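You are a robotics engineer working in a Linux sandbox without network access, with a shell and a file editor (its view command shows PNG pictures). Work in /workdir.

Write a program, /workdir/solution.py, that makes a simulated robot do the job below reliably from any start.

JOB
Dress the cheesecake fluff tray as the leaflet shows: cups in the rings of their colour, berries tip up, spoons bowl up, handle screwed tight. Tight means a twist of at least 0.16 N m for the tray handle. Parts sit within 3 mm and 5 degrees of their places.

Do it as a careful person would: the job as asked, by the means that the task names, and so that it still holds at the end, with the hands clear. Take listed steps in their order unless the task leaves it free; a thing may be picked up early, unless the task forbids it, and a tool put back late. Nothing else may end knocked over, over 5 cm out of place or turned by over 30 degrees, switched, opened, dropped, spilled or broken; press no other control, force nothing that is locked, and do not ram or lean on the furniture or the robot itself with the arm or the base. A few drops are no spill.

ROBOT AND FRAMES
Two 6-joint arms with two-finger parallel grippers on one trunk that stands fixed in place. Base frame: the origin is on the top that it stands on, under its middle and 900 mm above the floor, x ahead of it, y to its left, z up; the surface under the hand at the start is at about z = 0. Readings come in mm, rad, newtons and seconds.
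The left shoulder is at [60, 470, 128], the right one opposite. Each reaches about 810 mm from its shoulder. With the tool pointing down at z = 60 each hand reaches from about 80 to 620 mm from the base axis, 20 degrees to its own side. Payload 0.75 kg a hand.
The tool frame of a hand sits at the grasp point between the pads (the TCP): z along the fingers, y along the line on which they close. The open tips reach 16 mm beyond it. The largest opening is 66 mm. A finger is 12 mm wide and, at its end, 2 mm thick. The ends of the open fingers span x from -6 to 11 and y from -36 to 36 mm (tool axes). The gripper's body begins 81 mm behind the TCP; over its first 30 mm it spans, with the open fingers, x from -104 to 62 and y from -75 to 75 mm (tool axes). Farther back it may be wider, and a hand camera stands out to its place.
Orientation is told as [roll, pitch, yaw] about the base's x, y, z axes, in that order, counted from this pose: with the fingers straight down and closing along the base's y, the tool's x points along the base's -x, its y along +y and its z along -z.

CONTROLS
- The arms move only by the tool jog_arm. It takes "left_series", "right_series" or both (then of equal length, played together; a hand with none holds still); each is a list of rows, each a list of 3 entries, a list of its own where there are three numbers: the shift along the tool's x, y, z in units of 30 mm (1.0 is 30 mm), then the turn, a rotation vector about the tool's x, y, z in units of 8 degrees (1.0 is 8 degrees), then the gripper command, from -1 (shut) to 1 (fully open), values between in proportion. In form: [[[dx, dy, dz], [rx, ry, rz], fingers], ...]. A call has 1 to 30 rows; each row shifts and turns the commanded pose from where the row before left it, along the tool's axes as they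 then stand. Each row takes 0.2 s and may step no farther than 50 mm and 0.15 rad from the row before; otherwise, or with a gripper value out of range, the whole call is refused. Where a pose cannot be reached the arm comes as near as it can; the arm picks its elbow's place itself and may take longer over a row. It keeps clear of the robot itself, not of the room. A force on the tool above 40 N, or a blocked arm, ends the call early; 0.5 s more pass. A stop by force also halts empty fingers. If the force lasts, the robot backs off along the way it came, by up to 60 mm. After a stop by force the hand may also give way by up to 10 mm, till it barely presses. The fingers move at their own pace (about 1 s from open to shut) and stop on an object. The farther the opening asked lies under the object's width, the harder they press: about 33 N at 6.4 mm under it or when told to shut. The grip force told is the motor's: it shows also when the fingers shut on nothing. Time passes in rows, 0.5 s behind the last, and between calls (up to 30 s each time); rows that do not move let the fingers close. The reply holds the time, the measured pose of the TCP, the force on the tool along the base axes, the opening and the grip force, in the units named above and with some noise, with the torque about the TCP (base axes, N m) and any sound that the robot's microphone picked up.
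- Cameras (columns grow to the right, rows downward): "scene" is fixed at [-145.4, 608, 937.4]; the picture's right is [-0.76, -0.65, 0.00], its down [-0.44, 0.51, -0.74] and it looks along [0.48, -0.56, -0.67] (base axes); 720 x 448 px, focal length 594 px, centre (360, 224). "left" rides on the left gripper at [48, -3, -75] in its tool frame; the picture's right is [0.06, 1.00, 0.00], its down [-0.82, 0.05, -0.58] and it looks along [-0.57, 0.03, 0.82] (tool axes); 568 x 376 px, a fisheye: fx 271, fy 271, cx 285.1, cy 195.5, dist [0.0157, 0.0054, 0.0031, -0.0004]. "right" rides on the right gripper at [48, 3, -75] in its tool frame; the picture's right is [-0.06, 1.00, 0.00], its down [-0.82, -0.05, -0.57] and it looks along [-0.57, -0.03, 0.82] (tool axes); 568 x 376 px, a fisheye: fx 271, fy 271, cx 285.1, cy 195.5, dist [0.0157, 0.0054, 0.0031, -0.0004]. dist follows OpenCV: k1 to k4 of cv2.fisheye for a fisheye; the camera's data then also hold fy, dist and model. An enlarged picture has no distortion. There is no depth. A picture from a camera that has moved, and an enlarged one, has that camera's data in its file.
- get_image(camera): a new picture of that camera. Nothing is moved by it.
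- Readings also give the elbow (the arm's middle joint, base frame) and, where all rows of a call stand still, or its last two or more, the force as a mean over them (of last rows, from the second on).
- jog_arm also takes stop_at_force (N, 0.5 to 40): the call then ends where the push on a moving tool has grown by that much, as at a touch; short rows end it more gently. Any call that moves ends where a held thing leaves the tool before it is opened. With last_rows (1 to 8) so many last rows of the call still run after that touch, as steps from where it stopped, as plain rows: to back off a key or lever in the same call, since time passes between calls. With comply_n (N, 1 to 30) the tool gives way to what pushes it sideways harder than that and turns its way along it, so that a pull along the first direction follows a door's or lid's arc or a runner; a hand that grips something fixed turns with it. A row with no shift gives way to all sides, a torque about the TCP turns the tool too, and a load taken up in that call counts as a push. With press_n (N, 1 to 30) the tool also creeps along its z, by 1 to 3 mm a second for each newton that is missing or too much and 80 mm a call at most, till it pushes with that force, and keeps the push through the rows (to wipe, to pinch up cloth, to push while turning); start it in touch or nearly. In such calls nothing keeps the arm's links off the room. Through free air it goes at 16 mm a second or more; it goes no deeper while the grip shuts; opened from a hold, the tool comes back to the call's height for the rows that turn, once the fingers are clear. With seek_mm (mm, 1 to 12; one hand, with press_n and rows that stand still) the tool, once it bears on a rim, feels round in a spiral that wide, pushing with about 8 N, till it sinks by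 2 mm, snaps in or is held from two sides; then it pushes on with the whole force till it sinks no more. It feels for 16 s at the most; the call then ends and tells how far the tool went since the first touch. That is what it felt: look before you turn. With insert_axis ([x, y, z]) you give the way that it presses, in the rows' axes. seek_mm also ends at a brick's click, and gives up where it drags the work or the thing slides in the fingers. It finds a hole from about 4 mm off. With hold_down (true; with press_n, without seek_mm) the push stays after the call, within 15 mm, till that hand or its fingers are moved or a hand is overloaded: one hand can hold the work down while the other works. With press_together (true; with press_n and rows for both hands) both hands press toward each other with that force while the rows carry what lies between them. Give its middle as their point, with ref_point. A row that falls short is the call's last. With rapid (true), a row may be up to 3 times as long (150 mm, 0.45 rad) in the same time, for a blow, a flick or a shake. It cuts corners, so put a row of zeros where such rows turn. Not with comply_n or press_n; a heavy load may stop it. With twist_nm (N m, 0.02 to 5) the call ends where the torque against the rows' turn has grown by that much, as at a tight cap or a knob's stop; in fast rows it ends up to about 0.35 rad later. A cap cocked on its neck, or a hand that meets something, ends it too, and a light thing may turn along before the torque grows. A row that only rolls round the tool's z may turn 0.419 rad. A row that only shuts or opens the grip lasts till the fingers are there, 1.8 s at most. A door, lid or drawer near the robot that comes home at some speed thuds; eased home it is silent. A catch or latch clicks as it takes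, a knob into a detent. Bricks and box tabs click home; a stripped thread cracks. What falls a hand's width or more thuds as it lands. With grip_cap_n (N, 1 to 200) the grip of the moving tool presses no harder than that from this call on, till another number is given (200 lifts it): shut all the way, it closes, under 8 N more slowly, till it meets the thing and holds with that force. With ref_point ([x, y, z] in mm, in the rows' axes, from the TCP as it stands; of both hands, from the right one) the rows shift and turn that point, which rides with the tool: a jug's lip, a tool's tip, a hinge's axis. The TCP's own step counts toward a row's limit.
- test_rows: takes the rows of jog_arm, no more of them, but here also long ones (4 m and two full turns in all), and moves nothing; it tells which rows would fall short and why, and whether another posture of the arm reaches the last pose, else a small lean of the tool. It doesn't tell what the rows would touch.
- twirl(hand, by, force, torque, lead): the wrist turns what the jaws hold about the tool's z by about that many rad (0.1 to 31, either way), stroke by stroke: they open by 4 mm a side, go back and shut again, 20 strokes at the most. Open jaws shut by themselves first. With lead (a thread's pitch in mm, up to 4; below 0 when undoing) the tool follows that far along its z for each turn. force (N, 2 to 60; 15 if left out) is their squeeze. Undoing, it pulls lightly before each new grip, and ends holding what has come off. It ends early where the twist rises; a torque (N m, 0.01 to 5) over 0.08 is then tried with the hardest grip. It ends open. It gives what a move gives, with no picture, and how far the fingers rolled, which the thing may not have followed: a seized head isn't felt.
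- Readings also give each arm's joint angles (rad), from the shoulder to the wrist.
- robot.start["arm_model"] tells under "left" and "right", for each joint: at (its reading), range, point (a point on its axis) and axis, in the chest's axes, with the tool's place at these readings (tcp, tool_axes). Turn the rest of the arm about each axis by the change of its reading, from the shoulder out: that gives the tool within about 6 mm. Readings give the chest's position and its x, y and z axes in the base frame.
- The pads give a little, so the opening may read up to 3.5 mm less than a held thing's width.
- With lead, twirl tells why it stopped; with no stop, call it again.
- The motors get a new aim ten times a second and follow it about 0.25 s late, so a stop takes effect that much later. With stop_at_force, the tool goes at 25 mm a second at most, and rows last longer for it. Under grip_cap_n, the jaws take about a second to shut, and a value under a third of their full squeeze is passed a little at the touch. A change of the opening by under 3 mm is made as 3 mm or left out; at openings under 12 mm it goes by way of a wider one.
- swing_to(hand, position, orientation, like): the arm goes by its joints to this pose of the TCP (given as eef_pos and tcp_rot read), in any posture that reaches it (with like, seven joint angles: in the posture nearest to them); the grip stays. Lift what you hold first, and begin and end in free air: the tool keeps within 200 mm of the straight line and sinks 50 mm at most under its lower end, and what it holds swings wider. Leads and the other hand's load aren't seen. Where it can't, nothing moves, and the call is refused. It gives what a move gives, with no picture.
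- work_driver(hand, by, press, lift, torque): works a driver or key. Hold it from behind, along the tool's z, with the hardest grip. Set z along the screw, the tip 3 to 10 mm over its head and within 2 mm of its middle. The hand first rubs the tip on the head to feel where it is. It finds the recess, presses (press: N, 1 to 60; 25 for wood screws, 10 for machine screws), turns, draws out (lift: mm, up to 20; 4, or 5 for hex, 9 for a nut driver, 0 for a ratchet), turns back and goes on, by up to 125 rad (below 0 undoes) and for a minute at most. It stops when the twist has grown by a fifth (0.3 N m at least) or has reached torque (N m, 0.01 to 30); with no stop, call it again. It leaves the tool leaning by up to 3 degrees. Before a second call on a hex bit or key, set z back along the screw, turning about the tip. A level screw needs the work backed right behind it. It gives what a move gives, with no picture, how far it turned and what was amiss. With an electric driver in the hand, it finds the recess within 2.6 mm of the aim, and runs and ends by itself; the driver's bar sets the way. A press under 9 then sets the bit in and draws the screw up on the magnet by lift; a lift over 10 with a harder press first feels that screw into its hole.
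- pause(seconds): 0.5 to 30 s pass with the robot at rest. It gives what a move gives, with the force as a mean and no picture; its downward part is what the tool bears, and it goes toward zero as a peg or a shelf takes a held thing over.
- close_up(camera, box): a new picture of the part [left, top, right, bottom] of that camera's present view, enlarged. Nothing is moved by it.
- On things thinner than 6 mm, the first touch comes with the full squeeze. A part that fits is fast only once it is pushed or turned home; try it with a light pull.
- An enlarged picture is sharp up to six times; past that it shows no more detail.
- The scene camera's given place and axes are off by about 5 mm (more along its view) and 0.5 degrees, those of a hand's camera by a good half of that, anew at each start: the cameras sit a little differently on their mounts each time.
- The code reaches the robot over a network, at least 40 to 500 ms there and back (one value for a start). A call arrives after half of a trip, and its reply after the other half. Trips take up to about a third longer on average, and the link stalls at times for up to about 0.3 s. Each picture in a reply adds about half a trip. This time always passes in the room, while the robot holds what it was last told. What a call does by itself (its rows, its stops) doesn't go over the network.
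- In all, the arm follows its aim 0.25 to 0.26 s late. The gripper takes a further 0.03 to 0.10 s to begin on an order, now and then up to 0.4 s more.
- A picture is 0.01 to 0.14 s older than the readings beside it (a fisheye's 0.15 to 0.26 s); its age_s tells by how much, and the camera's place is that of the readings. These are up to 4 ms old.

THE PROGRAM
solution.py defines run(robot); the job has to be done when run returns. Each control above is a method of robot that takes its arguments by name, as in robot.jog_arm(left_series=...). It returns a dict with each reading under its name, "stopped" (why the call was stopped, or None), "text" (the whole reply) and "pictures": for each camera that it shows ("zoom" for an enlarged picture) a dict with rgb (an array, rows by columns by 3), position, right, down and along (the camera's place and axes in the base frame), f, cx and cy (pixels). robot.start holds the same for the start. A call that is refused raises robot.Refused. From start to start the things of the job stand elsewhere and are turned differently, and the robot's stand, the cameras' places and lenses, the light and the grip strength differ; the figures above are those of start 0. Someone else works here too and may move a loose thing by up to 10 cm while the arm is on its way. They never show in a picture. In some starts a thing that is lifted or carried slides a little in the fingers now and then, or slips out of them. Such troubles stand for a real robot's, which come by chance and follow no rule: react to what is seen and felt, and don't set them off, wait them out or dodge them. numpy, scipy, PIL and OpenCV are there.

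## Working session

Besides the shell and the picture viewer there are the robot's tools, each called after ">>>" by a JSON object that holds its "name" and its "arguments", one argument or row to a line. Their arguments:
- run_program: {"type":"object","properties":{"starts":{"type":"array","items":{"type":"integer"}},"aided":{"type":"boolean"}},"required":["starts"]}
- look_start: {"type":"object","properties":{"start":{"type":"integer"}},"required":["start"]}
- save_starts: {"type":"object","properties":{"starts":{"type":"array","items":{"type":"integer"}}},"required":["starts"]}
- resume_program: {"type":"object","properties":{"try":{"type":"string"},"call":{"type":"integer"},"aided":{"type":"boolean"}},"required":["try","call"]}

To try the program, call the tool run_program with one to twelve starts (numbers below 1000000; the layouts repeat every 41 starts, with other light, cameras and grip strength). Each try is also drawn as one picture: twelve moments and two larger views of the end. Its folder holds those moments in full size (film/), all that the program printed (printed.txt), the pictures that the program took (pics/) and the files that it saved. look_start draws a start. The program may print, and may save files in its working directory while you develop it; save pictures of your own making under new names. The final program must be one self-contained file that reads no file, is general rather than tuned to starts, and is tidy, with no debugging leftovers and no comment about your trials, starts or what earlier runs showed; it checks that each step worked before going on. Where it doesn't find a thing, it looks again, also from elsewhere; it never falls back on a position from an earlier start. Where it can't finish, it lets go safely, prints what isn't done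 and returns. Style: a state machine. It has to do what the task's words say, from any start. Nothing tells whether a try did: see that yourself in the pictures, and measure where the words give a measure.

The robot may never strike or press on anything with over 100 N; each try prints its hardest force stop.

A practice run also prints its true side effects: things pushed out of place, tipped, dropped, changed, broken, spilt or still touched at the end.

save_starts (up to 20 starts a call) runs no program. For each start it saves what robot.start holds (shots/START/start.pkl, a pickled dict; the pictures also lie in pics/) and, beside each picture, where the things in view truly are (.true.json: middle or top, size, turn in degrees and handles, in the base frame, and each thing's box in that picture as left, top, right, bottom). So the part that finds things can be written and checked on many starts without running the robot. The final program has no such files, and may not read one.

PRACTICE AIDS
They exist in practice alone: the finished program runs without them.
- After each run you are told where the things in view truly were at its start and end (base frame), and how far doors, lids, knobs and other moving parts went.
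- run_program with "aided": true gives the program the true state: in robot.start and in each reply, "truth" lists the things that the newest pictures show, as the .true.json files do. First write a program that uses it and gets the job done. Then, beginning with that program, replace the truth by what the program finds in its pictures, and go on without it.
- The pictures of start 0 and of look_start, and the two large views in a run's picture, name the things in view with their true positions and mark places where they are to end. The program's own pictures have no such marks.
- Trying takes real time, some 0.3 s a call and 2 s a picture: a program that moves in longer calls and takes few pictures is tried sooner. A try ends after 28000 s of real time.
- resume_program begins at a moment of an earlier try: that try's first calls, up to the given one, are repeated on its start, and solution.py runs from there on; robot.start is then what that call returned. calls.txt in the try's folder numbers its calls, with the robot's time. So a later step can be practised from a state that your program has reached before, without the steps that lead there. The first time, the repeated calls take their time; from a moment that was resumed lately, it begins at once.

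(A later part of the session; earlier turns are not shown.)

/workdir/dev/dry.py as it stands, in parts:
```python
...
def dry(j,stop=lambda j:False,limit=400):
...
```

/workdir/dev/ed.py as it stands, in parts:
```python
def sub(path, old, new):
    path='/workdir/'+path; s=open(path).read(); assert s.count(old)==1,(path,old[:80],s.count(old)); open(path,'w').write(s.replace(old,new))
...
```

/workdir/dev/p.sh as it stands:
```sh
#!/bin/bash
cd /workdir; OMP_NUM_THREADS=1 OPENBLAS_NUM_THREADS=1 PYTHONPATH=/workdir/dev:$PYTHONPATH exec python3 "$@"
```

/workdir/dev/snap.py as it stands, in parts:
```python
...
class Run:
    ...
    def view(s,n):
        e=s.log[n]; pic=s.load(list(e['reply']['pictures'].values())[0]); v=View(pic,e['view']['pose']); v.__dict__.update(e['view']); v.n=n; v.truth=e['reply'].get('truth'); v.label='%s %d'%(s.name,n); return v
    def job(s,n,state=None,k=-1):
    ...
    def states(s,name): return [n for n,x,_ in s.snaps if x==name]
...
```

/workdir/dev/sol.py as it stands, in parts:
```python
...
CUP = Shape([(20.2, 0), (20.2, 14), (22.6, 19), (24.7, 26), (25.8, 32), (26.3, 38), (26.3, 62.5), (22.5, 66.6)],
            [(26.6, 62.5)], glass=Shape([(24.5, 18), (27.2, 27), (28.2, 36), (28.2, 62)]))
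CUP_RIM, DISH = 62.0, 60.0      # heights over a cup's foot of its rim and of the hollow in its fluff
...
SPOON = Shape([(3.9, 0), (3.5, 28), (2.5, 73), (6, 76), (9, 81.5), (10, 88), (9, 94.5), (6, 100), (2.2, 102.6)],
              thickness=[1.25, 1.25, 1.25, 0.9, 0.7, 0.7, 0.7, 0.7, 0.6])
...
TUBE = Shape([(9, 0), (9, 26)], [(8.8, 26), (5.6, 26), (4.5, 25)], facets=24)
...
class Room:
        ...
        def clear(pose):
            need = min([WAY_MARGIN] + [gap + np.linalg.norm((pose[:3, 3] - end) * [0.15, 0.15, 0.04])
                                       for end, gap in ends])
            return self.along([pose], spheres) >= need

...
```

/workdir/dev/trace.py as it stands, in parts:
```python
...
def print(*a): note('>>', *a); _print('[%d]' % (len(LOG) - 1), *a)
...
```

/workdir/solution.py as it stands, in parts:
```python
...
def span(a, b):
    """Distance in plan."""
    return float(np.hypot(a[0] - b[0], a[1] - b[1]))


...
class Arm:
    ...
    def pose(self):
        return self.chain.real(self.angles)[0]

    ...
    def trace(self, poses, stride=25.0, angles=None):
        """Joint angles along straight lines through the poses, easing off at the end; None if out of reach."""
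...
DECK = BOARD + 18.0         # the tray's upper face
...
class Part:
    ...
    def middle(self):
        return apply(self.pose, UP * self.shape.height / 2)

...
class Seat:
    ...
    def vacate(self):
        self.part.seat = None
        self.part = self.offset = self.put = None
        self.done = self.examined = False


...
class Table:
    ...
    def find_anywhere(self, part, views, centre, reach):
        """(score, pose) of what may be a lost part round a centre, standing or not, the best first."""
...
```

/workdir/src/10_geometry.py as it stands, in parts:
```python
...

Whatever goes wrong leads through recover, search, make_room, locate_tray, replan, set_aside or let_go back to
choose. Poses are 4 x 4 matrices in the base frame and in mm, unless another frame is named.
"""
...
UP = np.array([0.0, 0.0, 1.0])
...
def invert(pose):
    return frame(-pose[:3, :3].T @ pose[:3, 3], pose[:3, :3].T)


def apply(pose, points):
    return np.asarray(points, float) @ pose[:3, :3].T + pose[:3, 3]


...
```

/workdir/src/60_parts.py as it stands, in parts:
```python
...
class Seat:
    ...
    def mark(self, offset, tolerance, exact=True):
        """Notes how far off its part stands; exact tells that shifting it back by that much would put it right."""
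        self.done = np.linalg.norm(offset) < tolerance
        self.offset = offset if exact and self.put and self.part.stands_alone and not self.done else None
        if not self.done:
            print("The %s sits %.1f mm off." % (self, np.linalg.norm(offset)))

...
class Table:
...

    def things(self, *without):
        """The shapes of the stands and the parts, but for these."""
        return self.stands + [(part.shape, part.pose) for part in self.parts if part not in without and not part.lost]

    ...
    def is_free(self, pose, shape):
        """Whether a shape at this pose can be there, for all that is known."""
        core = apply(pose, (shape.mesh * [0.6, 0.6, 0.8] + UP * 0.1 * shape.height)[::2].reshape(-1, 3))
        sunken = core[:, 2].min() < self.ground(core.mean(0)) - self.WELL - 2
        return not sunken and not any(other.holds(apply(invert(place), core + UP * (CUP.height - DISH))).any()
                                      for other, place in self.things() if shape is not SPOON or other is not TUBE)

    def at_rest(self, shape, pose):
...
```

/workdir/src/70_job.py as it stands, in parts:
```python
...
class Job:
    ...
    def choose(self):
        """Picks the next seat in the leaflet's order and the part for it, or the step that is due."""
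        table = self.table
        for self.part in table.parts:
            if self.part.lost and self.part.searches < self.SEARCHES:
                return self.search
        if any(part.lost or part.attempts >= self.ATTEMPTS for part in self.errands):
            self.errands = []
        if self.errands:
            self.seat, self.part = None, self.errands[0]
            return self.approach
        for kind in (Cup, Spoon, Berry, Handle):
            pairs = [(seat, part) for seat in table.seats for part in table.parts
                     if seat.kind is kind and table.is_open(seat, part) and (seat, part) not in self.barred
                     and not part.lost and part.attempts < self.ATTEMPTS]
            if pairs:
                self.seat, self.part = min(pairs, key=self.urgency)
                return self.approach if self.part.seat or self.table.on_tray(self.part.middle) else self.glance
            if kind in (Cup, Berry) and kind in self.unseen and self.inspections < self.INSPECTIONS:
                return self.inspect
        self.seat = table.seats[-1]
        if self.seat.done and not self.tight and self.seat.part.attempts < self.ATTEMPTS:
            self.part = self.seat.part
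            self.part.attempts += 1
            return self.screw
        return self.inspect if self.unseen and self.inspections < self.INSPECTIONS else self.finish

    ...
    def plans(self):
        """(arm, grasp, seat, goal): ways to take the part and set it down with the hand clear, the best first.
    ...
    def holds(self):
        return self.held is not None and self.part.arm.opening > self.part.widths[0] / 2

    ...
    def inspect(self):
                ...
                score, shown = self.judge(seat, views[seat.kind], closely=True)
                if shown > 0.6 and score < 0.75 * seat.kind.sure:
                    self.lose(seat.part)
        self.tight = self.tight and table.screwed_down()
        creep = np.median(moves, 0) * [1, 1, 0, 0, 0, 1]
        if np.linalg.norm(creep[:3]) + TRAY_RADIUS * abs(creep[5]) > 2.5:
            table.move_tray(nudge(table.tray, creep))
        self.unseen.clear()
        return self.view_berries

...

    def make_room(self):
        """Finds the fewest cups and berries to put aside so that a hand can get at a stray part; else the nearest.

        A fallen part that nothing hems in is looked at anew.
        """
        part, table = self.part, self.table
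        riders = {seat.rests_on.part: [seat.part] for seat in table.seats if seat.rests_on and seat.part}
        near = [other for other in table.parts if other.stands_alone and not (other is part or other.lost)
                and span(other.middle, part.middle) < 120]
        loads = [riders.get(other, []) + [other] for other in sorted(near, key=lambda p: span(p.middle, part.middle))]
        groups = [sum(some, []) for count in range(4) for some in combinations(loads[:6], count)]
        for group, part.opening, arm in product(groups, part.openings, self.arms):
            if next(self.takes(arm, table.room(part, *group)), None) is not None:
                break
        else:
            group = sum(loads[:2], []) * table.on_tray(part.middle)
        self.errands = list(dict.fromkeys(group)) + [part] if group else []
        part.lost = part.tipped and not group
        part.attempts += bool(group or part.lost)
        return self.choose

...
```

View /tmp/v.png

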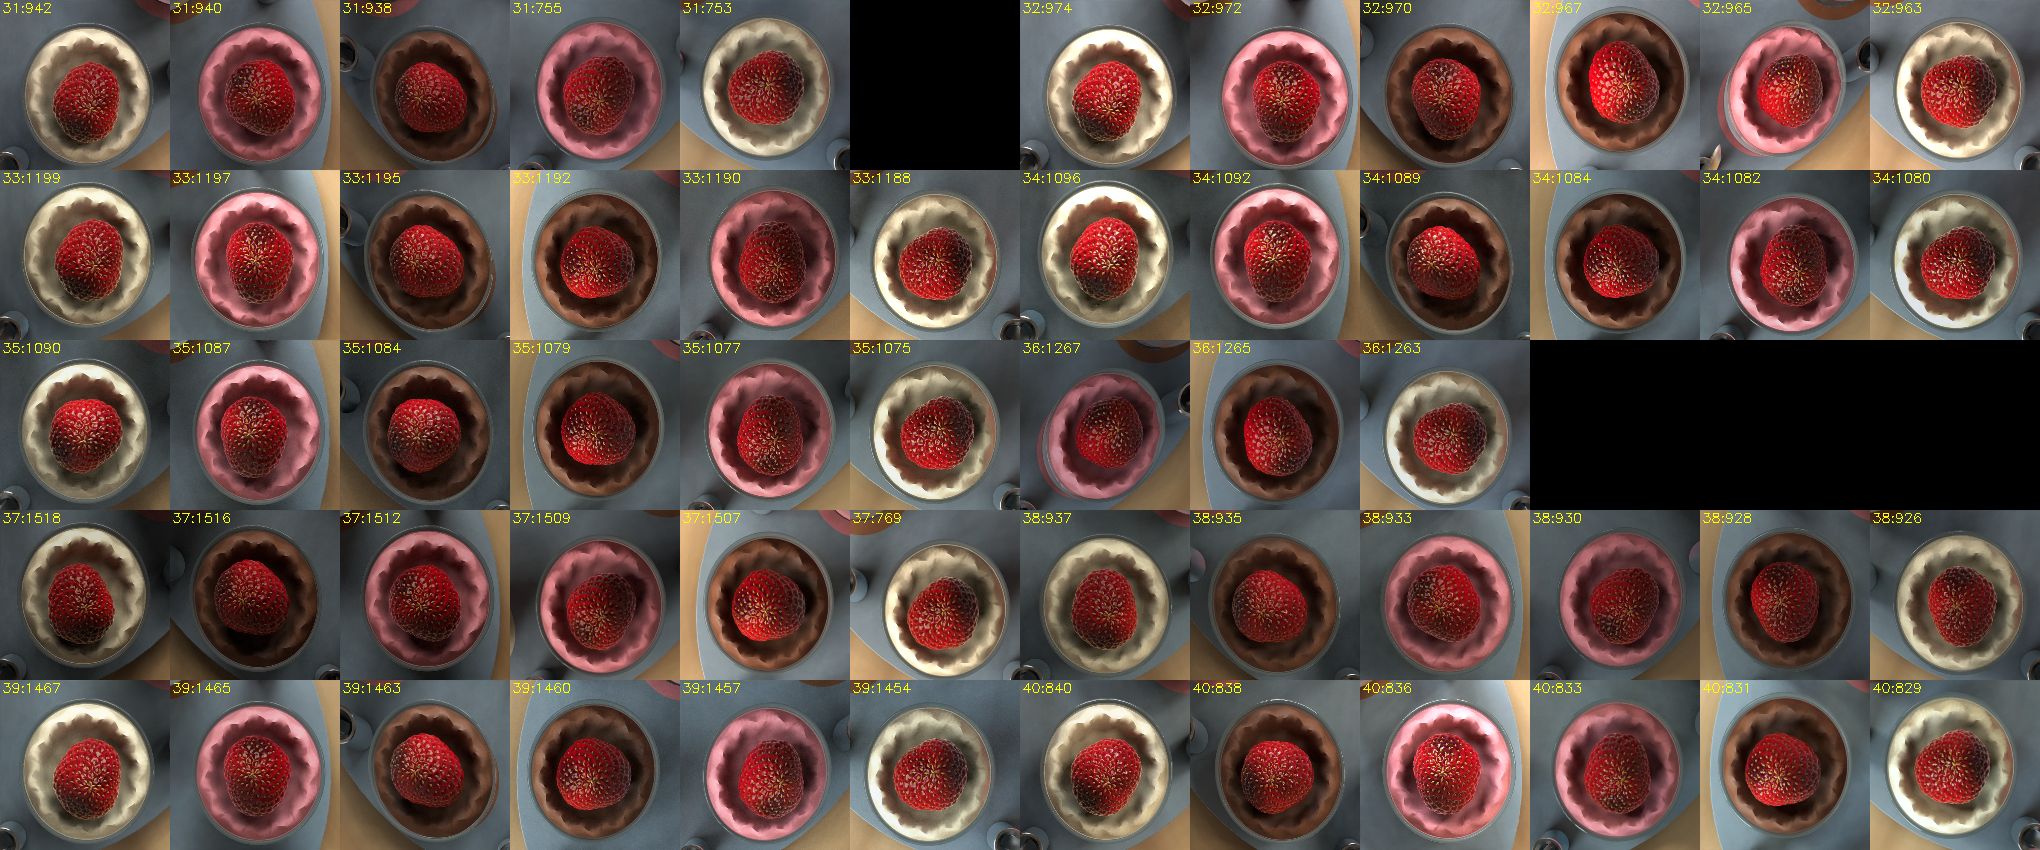

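View /tmp/w.png

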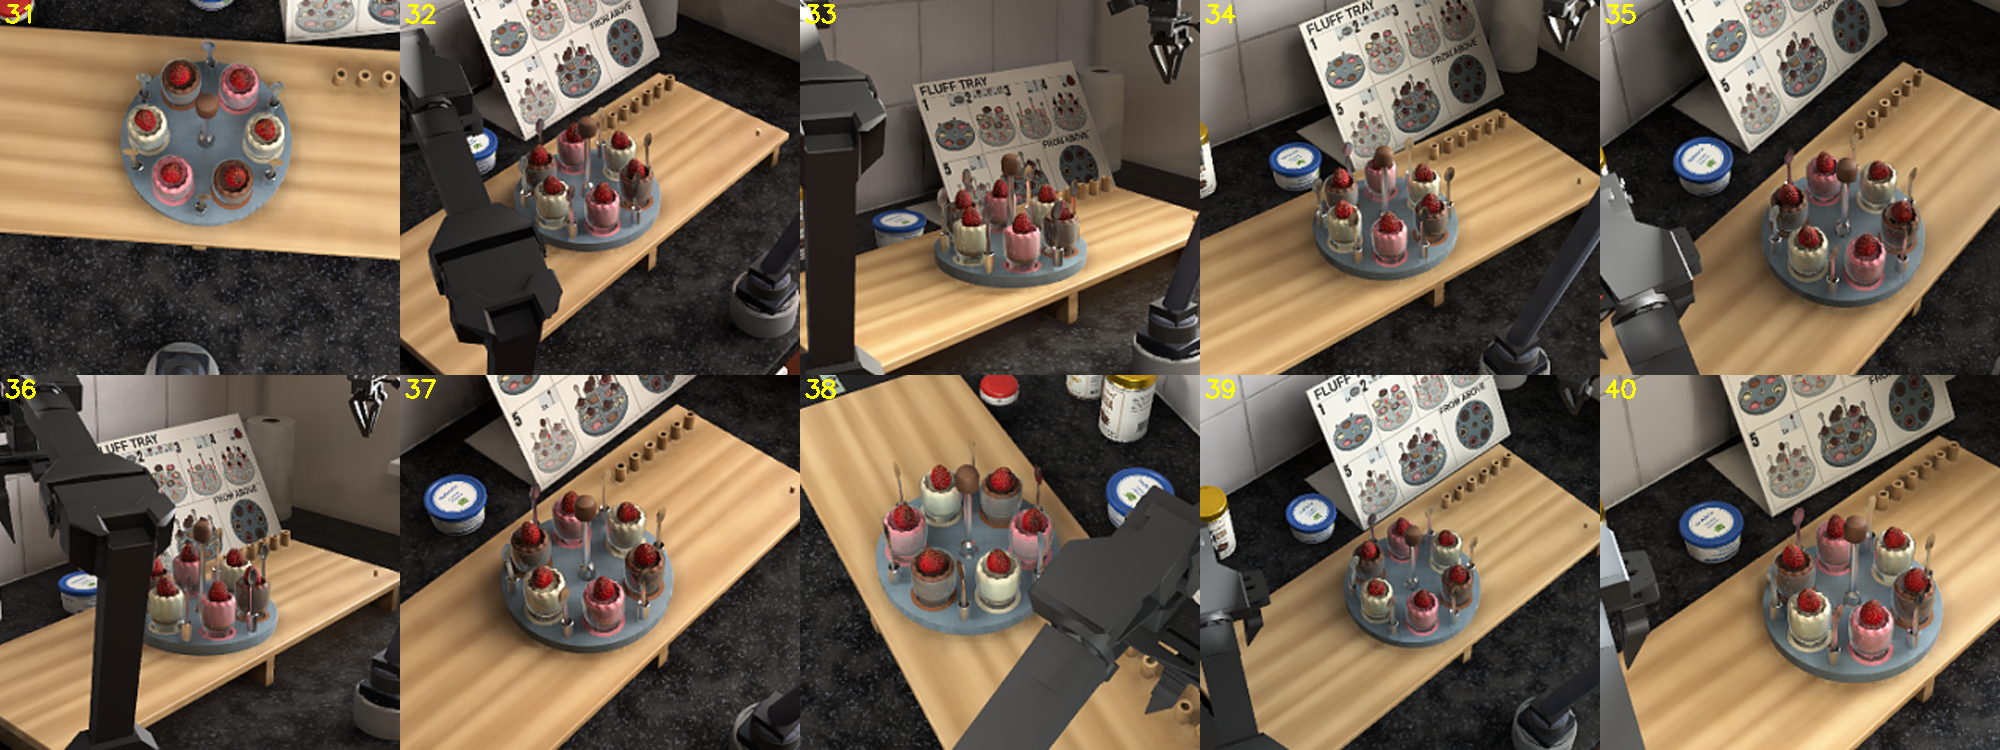

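```bash
cd /workdir && cat > /tmp/e.py <<'E'
import sys; sys.path.insert(0,'/workdir/dev')
from ed import sub
sub('src/60_parts.py','''        return not sunken and not any(other.holds(apply(invert(place), core + UP * (CUP.height - DISH))).any()
                                      for other, place in self.things() if shape is not SPOON or other is not TUBE)
''','''        things = self.things(*(seat.part for seat in self.seats if seat.rests_on and shape is CUP))
        return not sunken and not any(other.holds(apply(invert(place), core + UP * (CUP.height - DISH))).any()
                                      for other, place in things if shape is not SPOON or other is not TUBE)
''')
sub('src/60_parts.py','''    def things(self, *without):
''','''    def riders(self, part):
        """The parts that rest on this one."""
        return [seat.part for seat in self.seats if seat.part and seat.rests_on and seat.rests_on.part is part]

    def things(self, *without):
''')
sub('src/70_job.py','''                self.seat, self.part = min(pairs, key=self.urgency)
''','''                self.seat, self.part = min(pairs, key=self.urgency)
                if table.riders(self.part):
                    return self.unload
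''')
sub('src/70_job.py','''        riders = {seat.rests_on.part: [seat.part] for seat in table.seats if seat.rests_on and seat.part}
''','')
sub('src/70_job.py','''[riders.get(other, []) + [other] for other''','''[table.riders(other) + [other] for other''')
sub('src/70_job.py','''    def make_room(self):
''','''    def unload(self):
        """Has the berry put aside from a cup that is to be seated anew."""
        self.errands = self.table.riders(self.part)
        self.part.attempts += 1
        return self.choose

    def make_room(self):
''')
sub('src/10_geometry.py','''Whatever goes wrong leads through recover, search, make_room, locate_tray, replan, set_aside or let_go back to
choose. Poses''','''Whatever goes wrong leads through recover, search, unload, make_room, locate_tray, replan, set_aside or let_go
back to choose. Poses''')
E
python3 /tmp/e.py && bash dev/build.sh && bash dev/p.sh dev/lint.py && cat > dev/dry9.py <<'E'
from dry import *
for name in sys.argv[1:]:
    r=Run(name); ins=r.states('inspect'); scr=r.states('screw')[0]
    for label,n in (('no handle',[i for i in ins if i<scr][-1]),('handle',ins[-1])):
        for k in range(6):
            j=r.job(n,'inspect'); j.unseen.clear(); j.barred.clear(); s=j.table.seats[k]
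            s.mark(np.array([3.5,1.,0]),3.2)
            out,t=dry(j,stop=lambda j:all(s.done for s in j.table.seats[:18]))
            print(name[-3:],label,k,'%.0fs'%t,sum(s.done for s in j.table.seats),' | '.join(out)[:330],flush=True)
E
(timeout 500 bash dev/p.sh dev/dry9.py 037_start235 > /tmp/a.txt 2>&1 &  timeout 500 bash dev/p.sh dev/dry9.py 037_start218 > /tmp/b.txt 2>&1; wait); grep -v "sits" /tmp/a.txt /tmp/b.txt -h
```

```text
undefined set()
unused [] []
attrs? set()
long []
235 no handle 0 4s 18 beL t24 o40 j1.05 stood | cuL t33 o65 j0.64 T33 s0.78 | beL t24 o40 j0.63 T24 s0.86
235 no handle 1 4s 18 beL t23 o40 j1.03 stood | cuL t21 o65 j1.20 T22 s0.80 | beL t23 o40 j0.63 T24 s0.78
235 no handle 2 4s 18 beL t23 o40 j1.01 stood | cuL t22 o65 j1.26 T22 s0.81 | beL t24 o40 j0.63 T24 s0.78
235 no handle 3 4s 18 beR t24 o40 j1.04 stood | cuR t21 o65 j1.23 T22 s0.79 | beR t23 o40 j0.62 T24 s0.75
235 no handle 4 4s 18 beR t24 o40 j1.05 stood | cuR t22 o65 j1.24 T22 s0.79 | beR t24 o40 j0.62 T24 s0.77
235 no handle 5 4s 18 beR t23 o40 j1.02 stood | cuR t21 o65 j0.98 T22 s0.82 | beR t23 o40 j0.62 T24 s0.83
235 handle 0 4s 19 beL t24 o40 j1.06 stood | cuL t27 o65 j0.90 T28 s0.82 | beL t23 o40 j0.63 T24 s0.86
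235 handle 1 4s 19 beL t23 o40 j1.03 stood | cuL t27 o65 j1.05 T28 s0.76 | beL t23 o40 j0.63 T24 s0.78
235 handle 2 3s 19 beL t23 o40 j1.01 stood | cuL t12 o65 j1.19 T12 s0.81 | beL t24 o40 j0.63 T24 s0.78
235 handle 3 4s 19 beR t23 o40 j1.04 stood | cuR t27 o65 j0.99 T28 s0.73 | beR t23 o40 j0.62 T24 s0.75
235 handle 4 4s 19 beR t23 o40 j1.06 stood | cuR t28 o65 j1.01 T28 s0.73 | beR t23 o40 j0.62 T24 s0.77
235 handle 5 4s 19 beR t23 o40 j1.02 stood | cuR t12 o62 j1.34 T12 s0.90 | beR t23 o40 j0.62 T24 s0.84
218 no handle 0 4s 18 beL t23 o40 j1.01 stood | cuL t21 o65 j0.98 T22 s0.79 | beL t24 o40 j0.66 T24 s0.80
218 no handle 1 4s 18 beL t23 o40 j0.99 stood | cuL t21 o65 j1.15 T22 s0.73 | beL t24 o40 j0.66 T24 s0.72
218 no handle 2 4s 18 beL t23 o40 j1.01 stood | cuL t22 o65 j1.25 T22 s0.75 | beL t23 o40 j0.66 T24 s0.72
218 no handle 3 4s 18 beR t24 o40 j1.10 stood | cuL t33 o65 j0.61 T33 s0.72 | beR t23 o40 j0.64 T24 s0.82
218 no handle 4 3s 18 beR t24 o40 j1.14 stood | cuR t21 o65 j1.35 T22 s0.86 | beR t24 o40 j0.64 T24 s0.84
218 no handle 5 3s 18 beR t24 o40 j1.12 stood | cuR t21 o65 j1.09 T22 s0.89 | beR t24 o40 j0.64 T24 s0.90
218 handle 0 4s 19 beL t23 o40 j1.02 stood | cuL t11 o65 j1.33 T12 s0.87 | beL t24 o40 j0.66 T24 s0.81
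218 handle 1 4s 19 beL t23 o40 j0.99 stood | cuL t27 o65 j1.00 T28 s0.69 | beL t24 o40 j0.66 T24 s0.72
218 handle 2 4s 19 beL t23 o40 j1.01 stood | cuL t12 o65 j1.16 T12 s0.80 | beL t23 o40 j0.66 T24 s0.72
218 handle 3 4s 19 beR t24 o40 j1.10 stood | cuR t12 o65 j1.59 T12 s0.85 | beR t23 o40 j0.64 T24 s0.82
218 handle 4 4s 19 beR t23 o40 j1.14 stood | cuR t27 o65 j1.10 T28 s0.80 | beR t23 o40 j0.64 T24 s0.84
218 handle 5 2s 17 beR t24 o40 j1.12 stood | barred(cup 0s)
```

```bash
cd /workdir && cat > /tmp/e.py <<'E'
import sys; sys.path.insert(0,'/workdir/dev')
from ed import sub
sub('src/70_job.py','''        """Has the berry put aside from a cup that is to be seated anew."""
        self.errands = self.table.riders(self.part)
        self.part.attempts += 1
        return self.choose
''','''        """Has the berry put aside from a cup that is to be seated anew, if a hand can get at that cup."""
        if any(self.plans()):
            self.errands = self.table.riders(self.part)
            self.part.attempts += 1
        else:
            self.barred.add((self.seat, self.part))
        return self.choose
''')
E
python3 /tmp/e.py && bash dev/build.sh && bash dev/p.sh dev/lint.py && (timeout 500 bash dev/p.sh dev/dry9.py 037_start235 > /tmp/a.txt 2>&1 &  timeout 500 bash dev/p.sh dev/dry9.py 037_start218 > /tmp/b.txt 2>&1; wait); grep -v "sits" /tmp/a.txt /tmp/b.txt -h | cut -c1-120
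cat > dev/d10.py <<'E'
# a cup lost with its berry on it: is it found again in real pictures?
from snap import *
for name in ('037_start235','037_start218'):
    r=Run(name); n=r.states('inspect')[-1]; m=r.states('view_berries')[-1]
    V=[r.view(i) for i in range(n+1,m+1) if 'view' in r.log[i]]; V=[v for v in V if v.fisheye is not None]
    for k in range(6):
        j=r.job(n,'inspect'); s=j.table.seats[k]; p=s.part; s.vacate(); p.lost=True
        f=j.table.find_anywhere(p,V,np.r_[p.middle[:2],DECK],150)[:2]
        print(name[-3:],k,[('%.2f'%sc,np.round(span(ps[:3,3],p.pose[:3,3]),1)) for sc,ps in f],flush=True)
E
timeout 400 bash dev/p.sh dev/d10.py; diff <(cat src_038/[0-9]*.py) solution.py
```

```text
undefined set()
unused [] []
attrs? set()
long []
235 no handle 0 4s 18 beL t17 o40 j1.26 stood | cuL t33 o65 j0.64 T33 s0.78 | beL t24 o40 j0.63 T24 s0.86
235 no handle 1 4s 18 beL t23 o40 j1.03 stood | cuL t21 o65 j1.20 T22 s0.80 | beL t23 o40 j0.63 T24 s0.78
235 no handle 2 4s 18 beL t23 o40 j1.01 stood | cuL t22 o65 j1.26 T22 s0.81 | beL t24 o40 j0.63 T24 s0.78
235 no handle 3 4s 18 beR t24 o40 j1.04 stood | cuR t21 o65 j1.23 T22 s0.79 | beR t23 o40 j0.62 T24 s0.75
235 no handle 4 4s 18 beR t24 o40 j1.05 stood | cuR t22 o65 j1.24 T22 s0.79 | beR t24 o40 j0.62 T24 s0.77
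235 no handle 5 4s 18 beR t23 o40 j1.02 stood | cuR t21 o65 j0.98 T22 s0.82 | beR t23 o40 j0.62 T24 s0.83
235 handle 0 4s 19 beL t24 o40 j1.06 stood | cuL t27 o65 j0.90 T28 s0.82 | beL t23 o40 j0.63 T24 s0.86
235 handle 1 4s 19 beL t23 o40 j1.03 stood | cuL t27 o65 j1.05 T28 s0.76 | beL t23 o40 j0.63 T24 s0.78
235 handle 2 4s 19 beL t23 o40 j1.01 stood | cuL t12 o65 j1.19 T12 s0.81 | beL t24 o40 j0.63 T24 s0.78
235 handle 3 4s 19 beR t23 o40 j1.04 stood | cuR t27 o65 j0.99 T28 s0.73 | beR t23 o40 j0.62 T24 s0.75
235 handle 4 4s 19 beR t23 o40 j1.06 stood | cuR t28 o65 j1.01 T28 s0.73 | beR t23 o40 j0.62 T24 s0.77
235 handle 5 5s 19 beR t23 o40 j1.02 stood | cuR t12 o62 j1.34 T12 s0.90 | beR t23 o40 j0.62 T24 s0.84
218 no handle 0 4s 18 beL t23 o40 j1.01 stood | cuL t21 o65 j0.98 T22 s0.79 | beL t24 o40 j0.66 T24 s0.80
218 no handle 1 4s 18 beL t23 o40 j0.99 stood | cuL t21 o65 j1.15 T22 s0.73 | beL t24 o40 j0.66 T24 s0.72
218 no handle 2 5s 18 beL t23 o40 j1.01 stood | cuL t22 o65 j1.25 T22 s0.75 | beL t23 o40 j0.66 T24 s0.72
218 no handle 3 4s 18 beR t24 o40 j1.10 stood | cuL t33 o65 j0.61 T33 s0.72 | beR t23 o40 j0.64 T24 s0.82
218 no handle 4 4s 18 beR t24 o40 j1.14 stood | cuR t21 o65 j1.35 T22 s0.86 | beR t24 o40 j0.64 T24 s0.84
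218 no handle 5 4s 18 beR t24 o40 j1.12 stood | cuR t21 o65 j1.09 T22 s0.89 | beR t24 o40 j0.64 T24 s0.90
218 handle 0 4s 19 beL t23 o40 j1.02 stood | cuL t11 o65 j1.33 T12 s0.87 | beL t24 o40 j0.66 T24 s0.81
218 handle 1 4s 19 beL t23 o40 j0.99 stood | cuL t27 o65 j1.00 T28 s0.69 | beL t24 o40 j0.66 T24 s0.72
218 handle 2 5s 19 beL t23 o40 j1.01 stood | cuL t12 o65 j1.16 T12 s0.80 | beL t23 o40 j0.66 T24 s0.72
218 handle 3 4s 19 beR t24 o40 j1.10 stood | cuR t12 o65 j1.59 T12 s0.85 | beR t23 o40 j0.64 T24 s0.82
218 handle 4 4s 19 beR t23 o40 j1.14 stood | cuR t27 o65 j1.10 T28 s0.80 | beR t23 o40 j0.64 T24 s0.84
218 handle 5 0s 18 
235 0 [('0.63', np.float64(2.8)), ('0.25', np.float64(149.6))]
235 1 [('0.50', np.float64(12.1)), ('0.21', np.float64(99.2))]
235 2 [('0.59', np.float64(1.7)), ('0.19', np.float64(195.3))]
235 3 [('0.63', np.float64(1.0)), ('0.19', np.float64(160.0))]
235 4 [('0.56', np.float64(1.4)), ('0.24', np.float64(105.7))]
235 5 [('0.59', np.float64(1.1)), ('0.34', np.float64(184.1))]
218 0 [('0.64', np.float64(2.2)), ('0.22', np.float64(66.6))]
218 1 [('0.55', np.float64(11.8)), ('0.27', np.float64(44.4))]
218 2 [('0.65', np.float64(0.4)), ('0.27', np.float64(94.6))]
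218 3 [('0.56', np.float64(11.1)), ('0.27', np.float64(124.9))]
218 4 [('0.49', np.float64(4.4)), ('0.27', np.float64(122.8))]
218 5 [('0.54', np.float64(6.9)), ('0.26', np.float64(91.9))]
10,11c10,11
< Whatever goes wrong leads through recover, search, make_room, locate_tray, replan, set_aside or let_go back to
< choose. Poses are 4 x 4 matrices in the base frame and in mm, unless another frame is named.
---
> Whatever goes wrong leads through recover, search, unload, make_room, locate_tray, replan, set_aside or let_go
> back to choose. Poses are 4 x 4 matrices in the base frame and in mm, unless another frame is named.
1726a1727,1730
>     def riders(self, part):
>         """The parts that rest on this one."""
>         return [seat.part for seat in self.seats if seat.part and seat.rests_on and seat.rests_on.part is part]
> 
1758a1763
>         things = self.things(*(seat.part for seat in self.seats if seat.rests_on and shape is CUP))
1760c1765
<                                       for other, place in self.things() if shape is not SPOON or other is not TUBE)
---
>                                       for other, place in things if shape is not SPOON or other is not TUBE)
2076a2082,2083
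>                 if table.riders(self.part):
>                     return self.unload
2602a2610,2618
>     def unload(self):
>         """Has the berry put aside from a cup that is to be seated anew, if a hand can get at that cup."""
>         if any(self.plans()):
>             self.errands = self.table.riders(self.part)
>             self.part.attempts += 1
>         else:
>             self.barred.add((self.seat, self.part))
>         return self.choose
> 
2609d2624
<         riders = {seat.rests_on.part: [seat.part] for seat in table.seats if seat.rests_on and seat.part}
2612c2627
<         loads = [riders.get(other, []) + [other] for other in sorted(near, key=lambda p: span(p.middle, part.middle))]
---
>         loads = [table.riders(other) + [other] for other in sorted(near, key=lambda p: span(p.middle, part.middle))]
```

```bash
cd /workdir && cp -r src src_039 && cp solution.py dev/solution_039.py && md5sum solution.py && grep -c "trace.py\|_pickle" solution.py
```

```text
55368a9e2711f2a42b592a4b4cec38ef  solution.py
0
```

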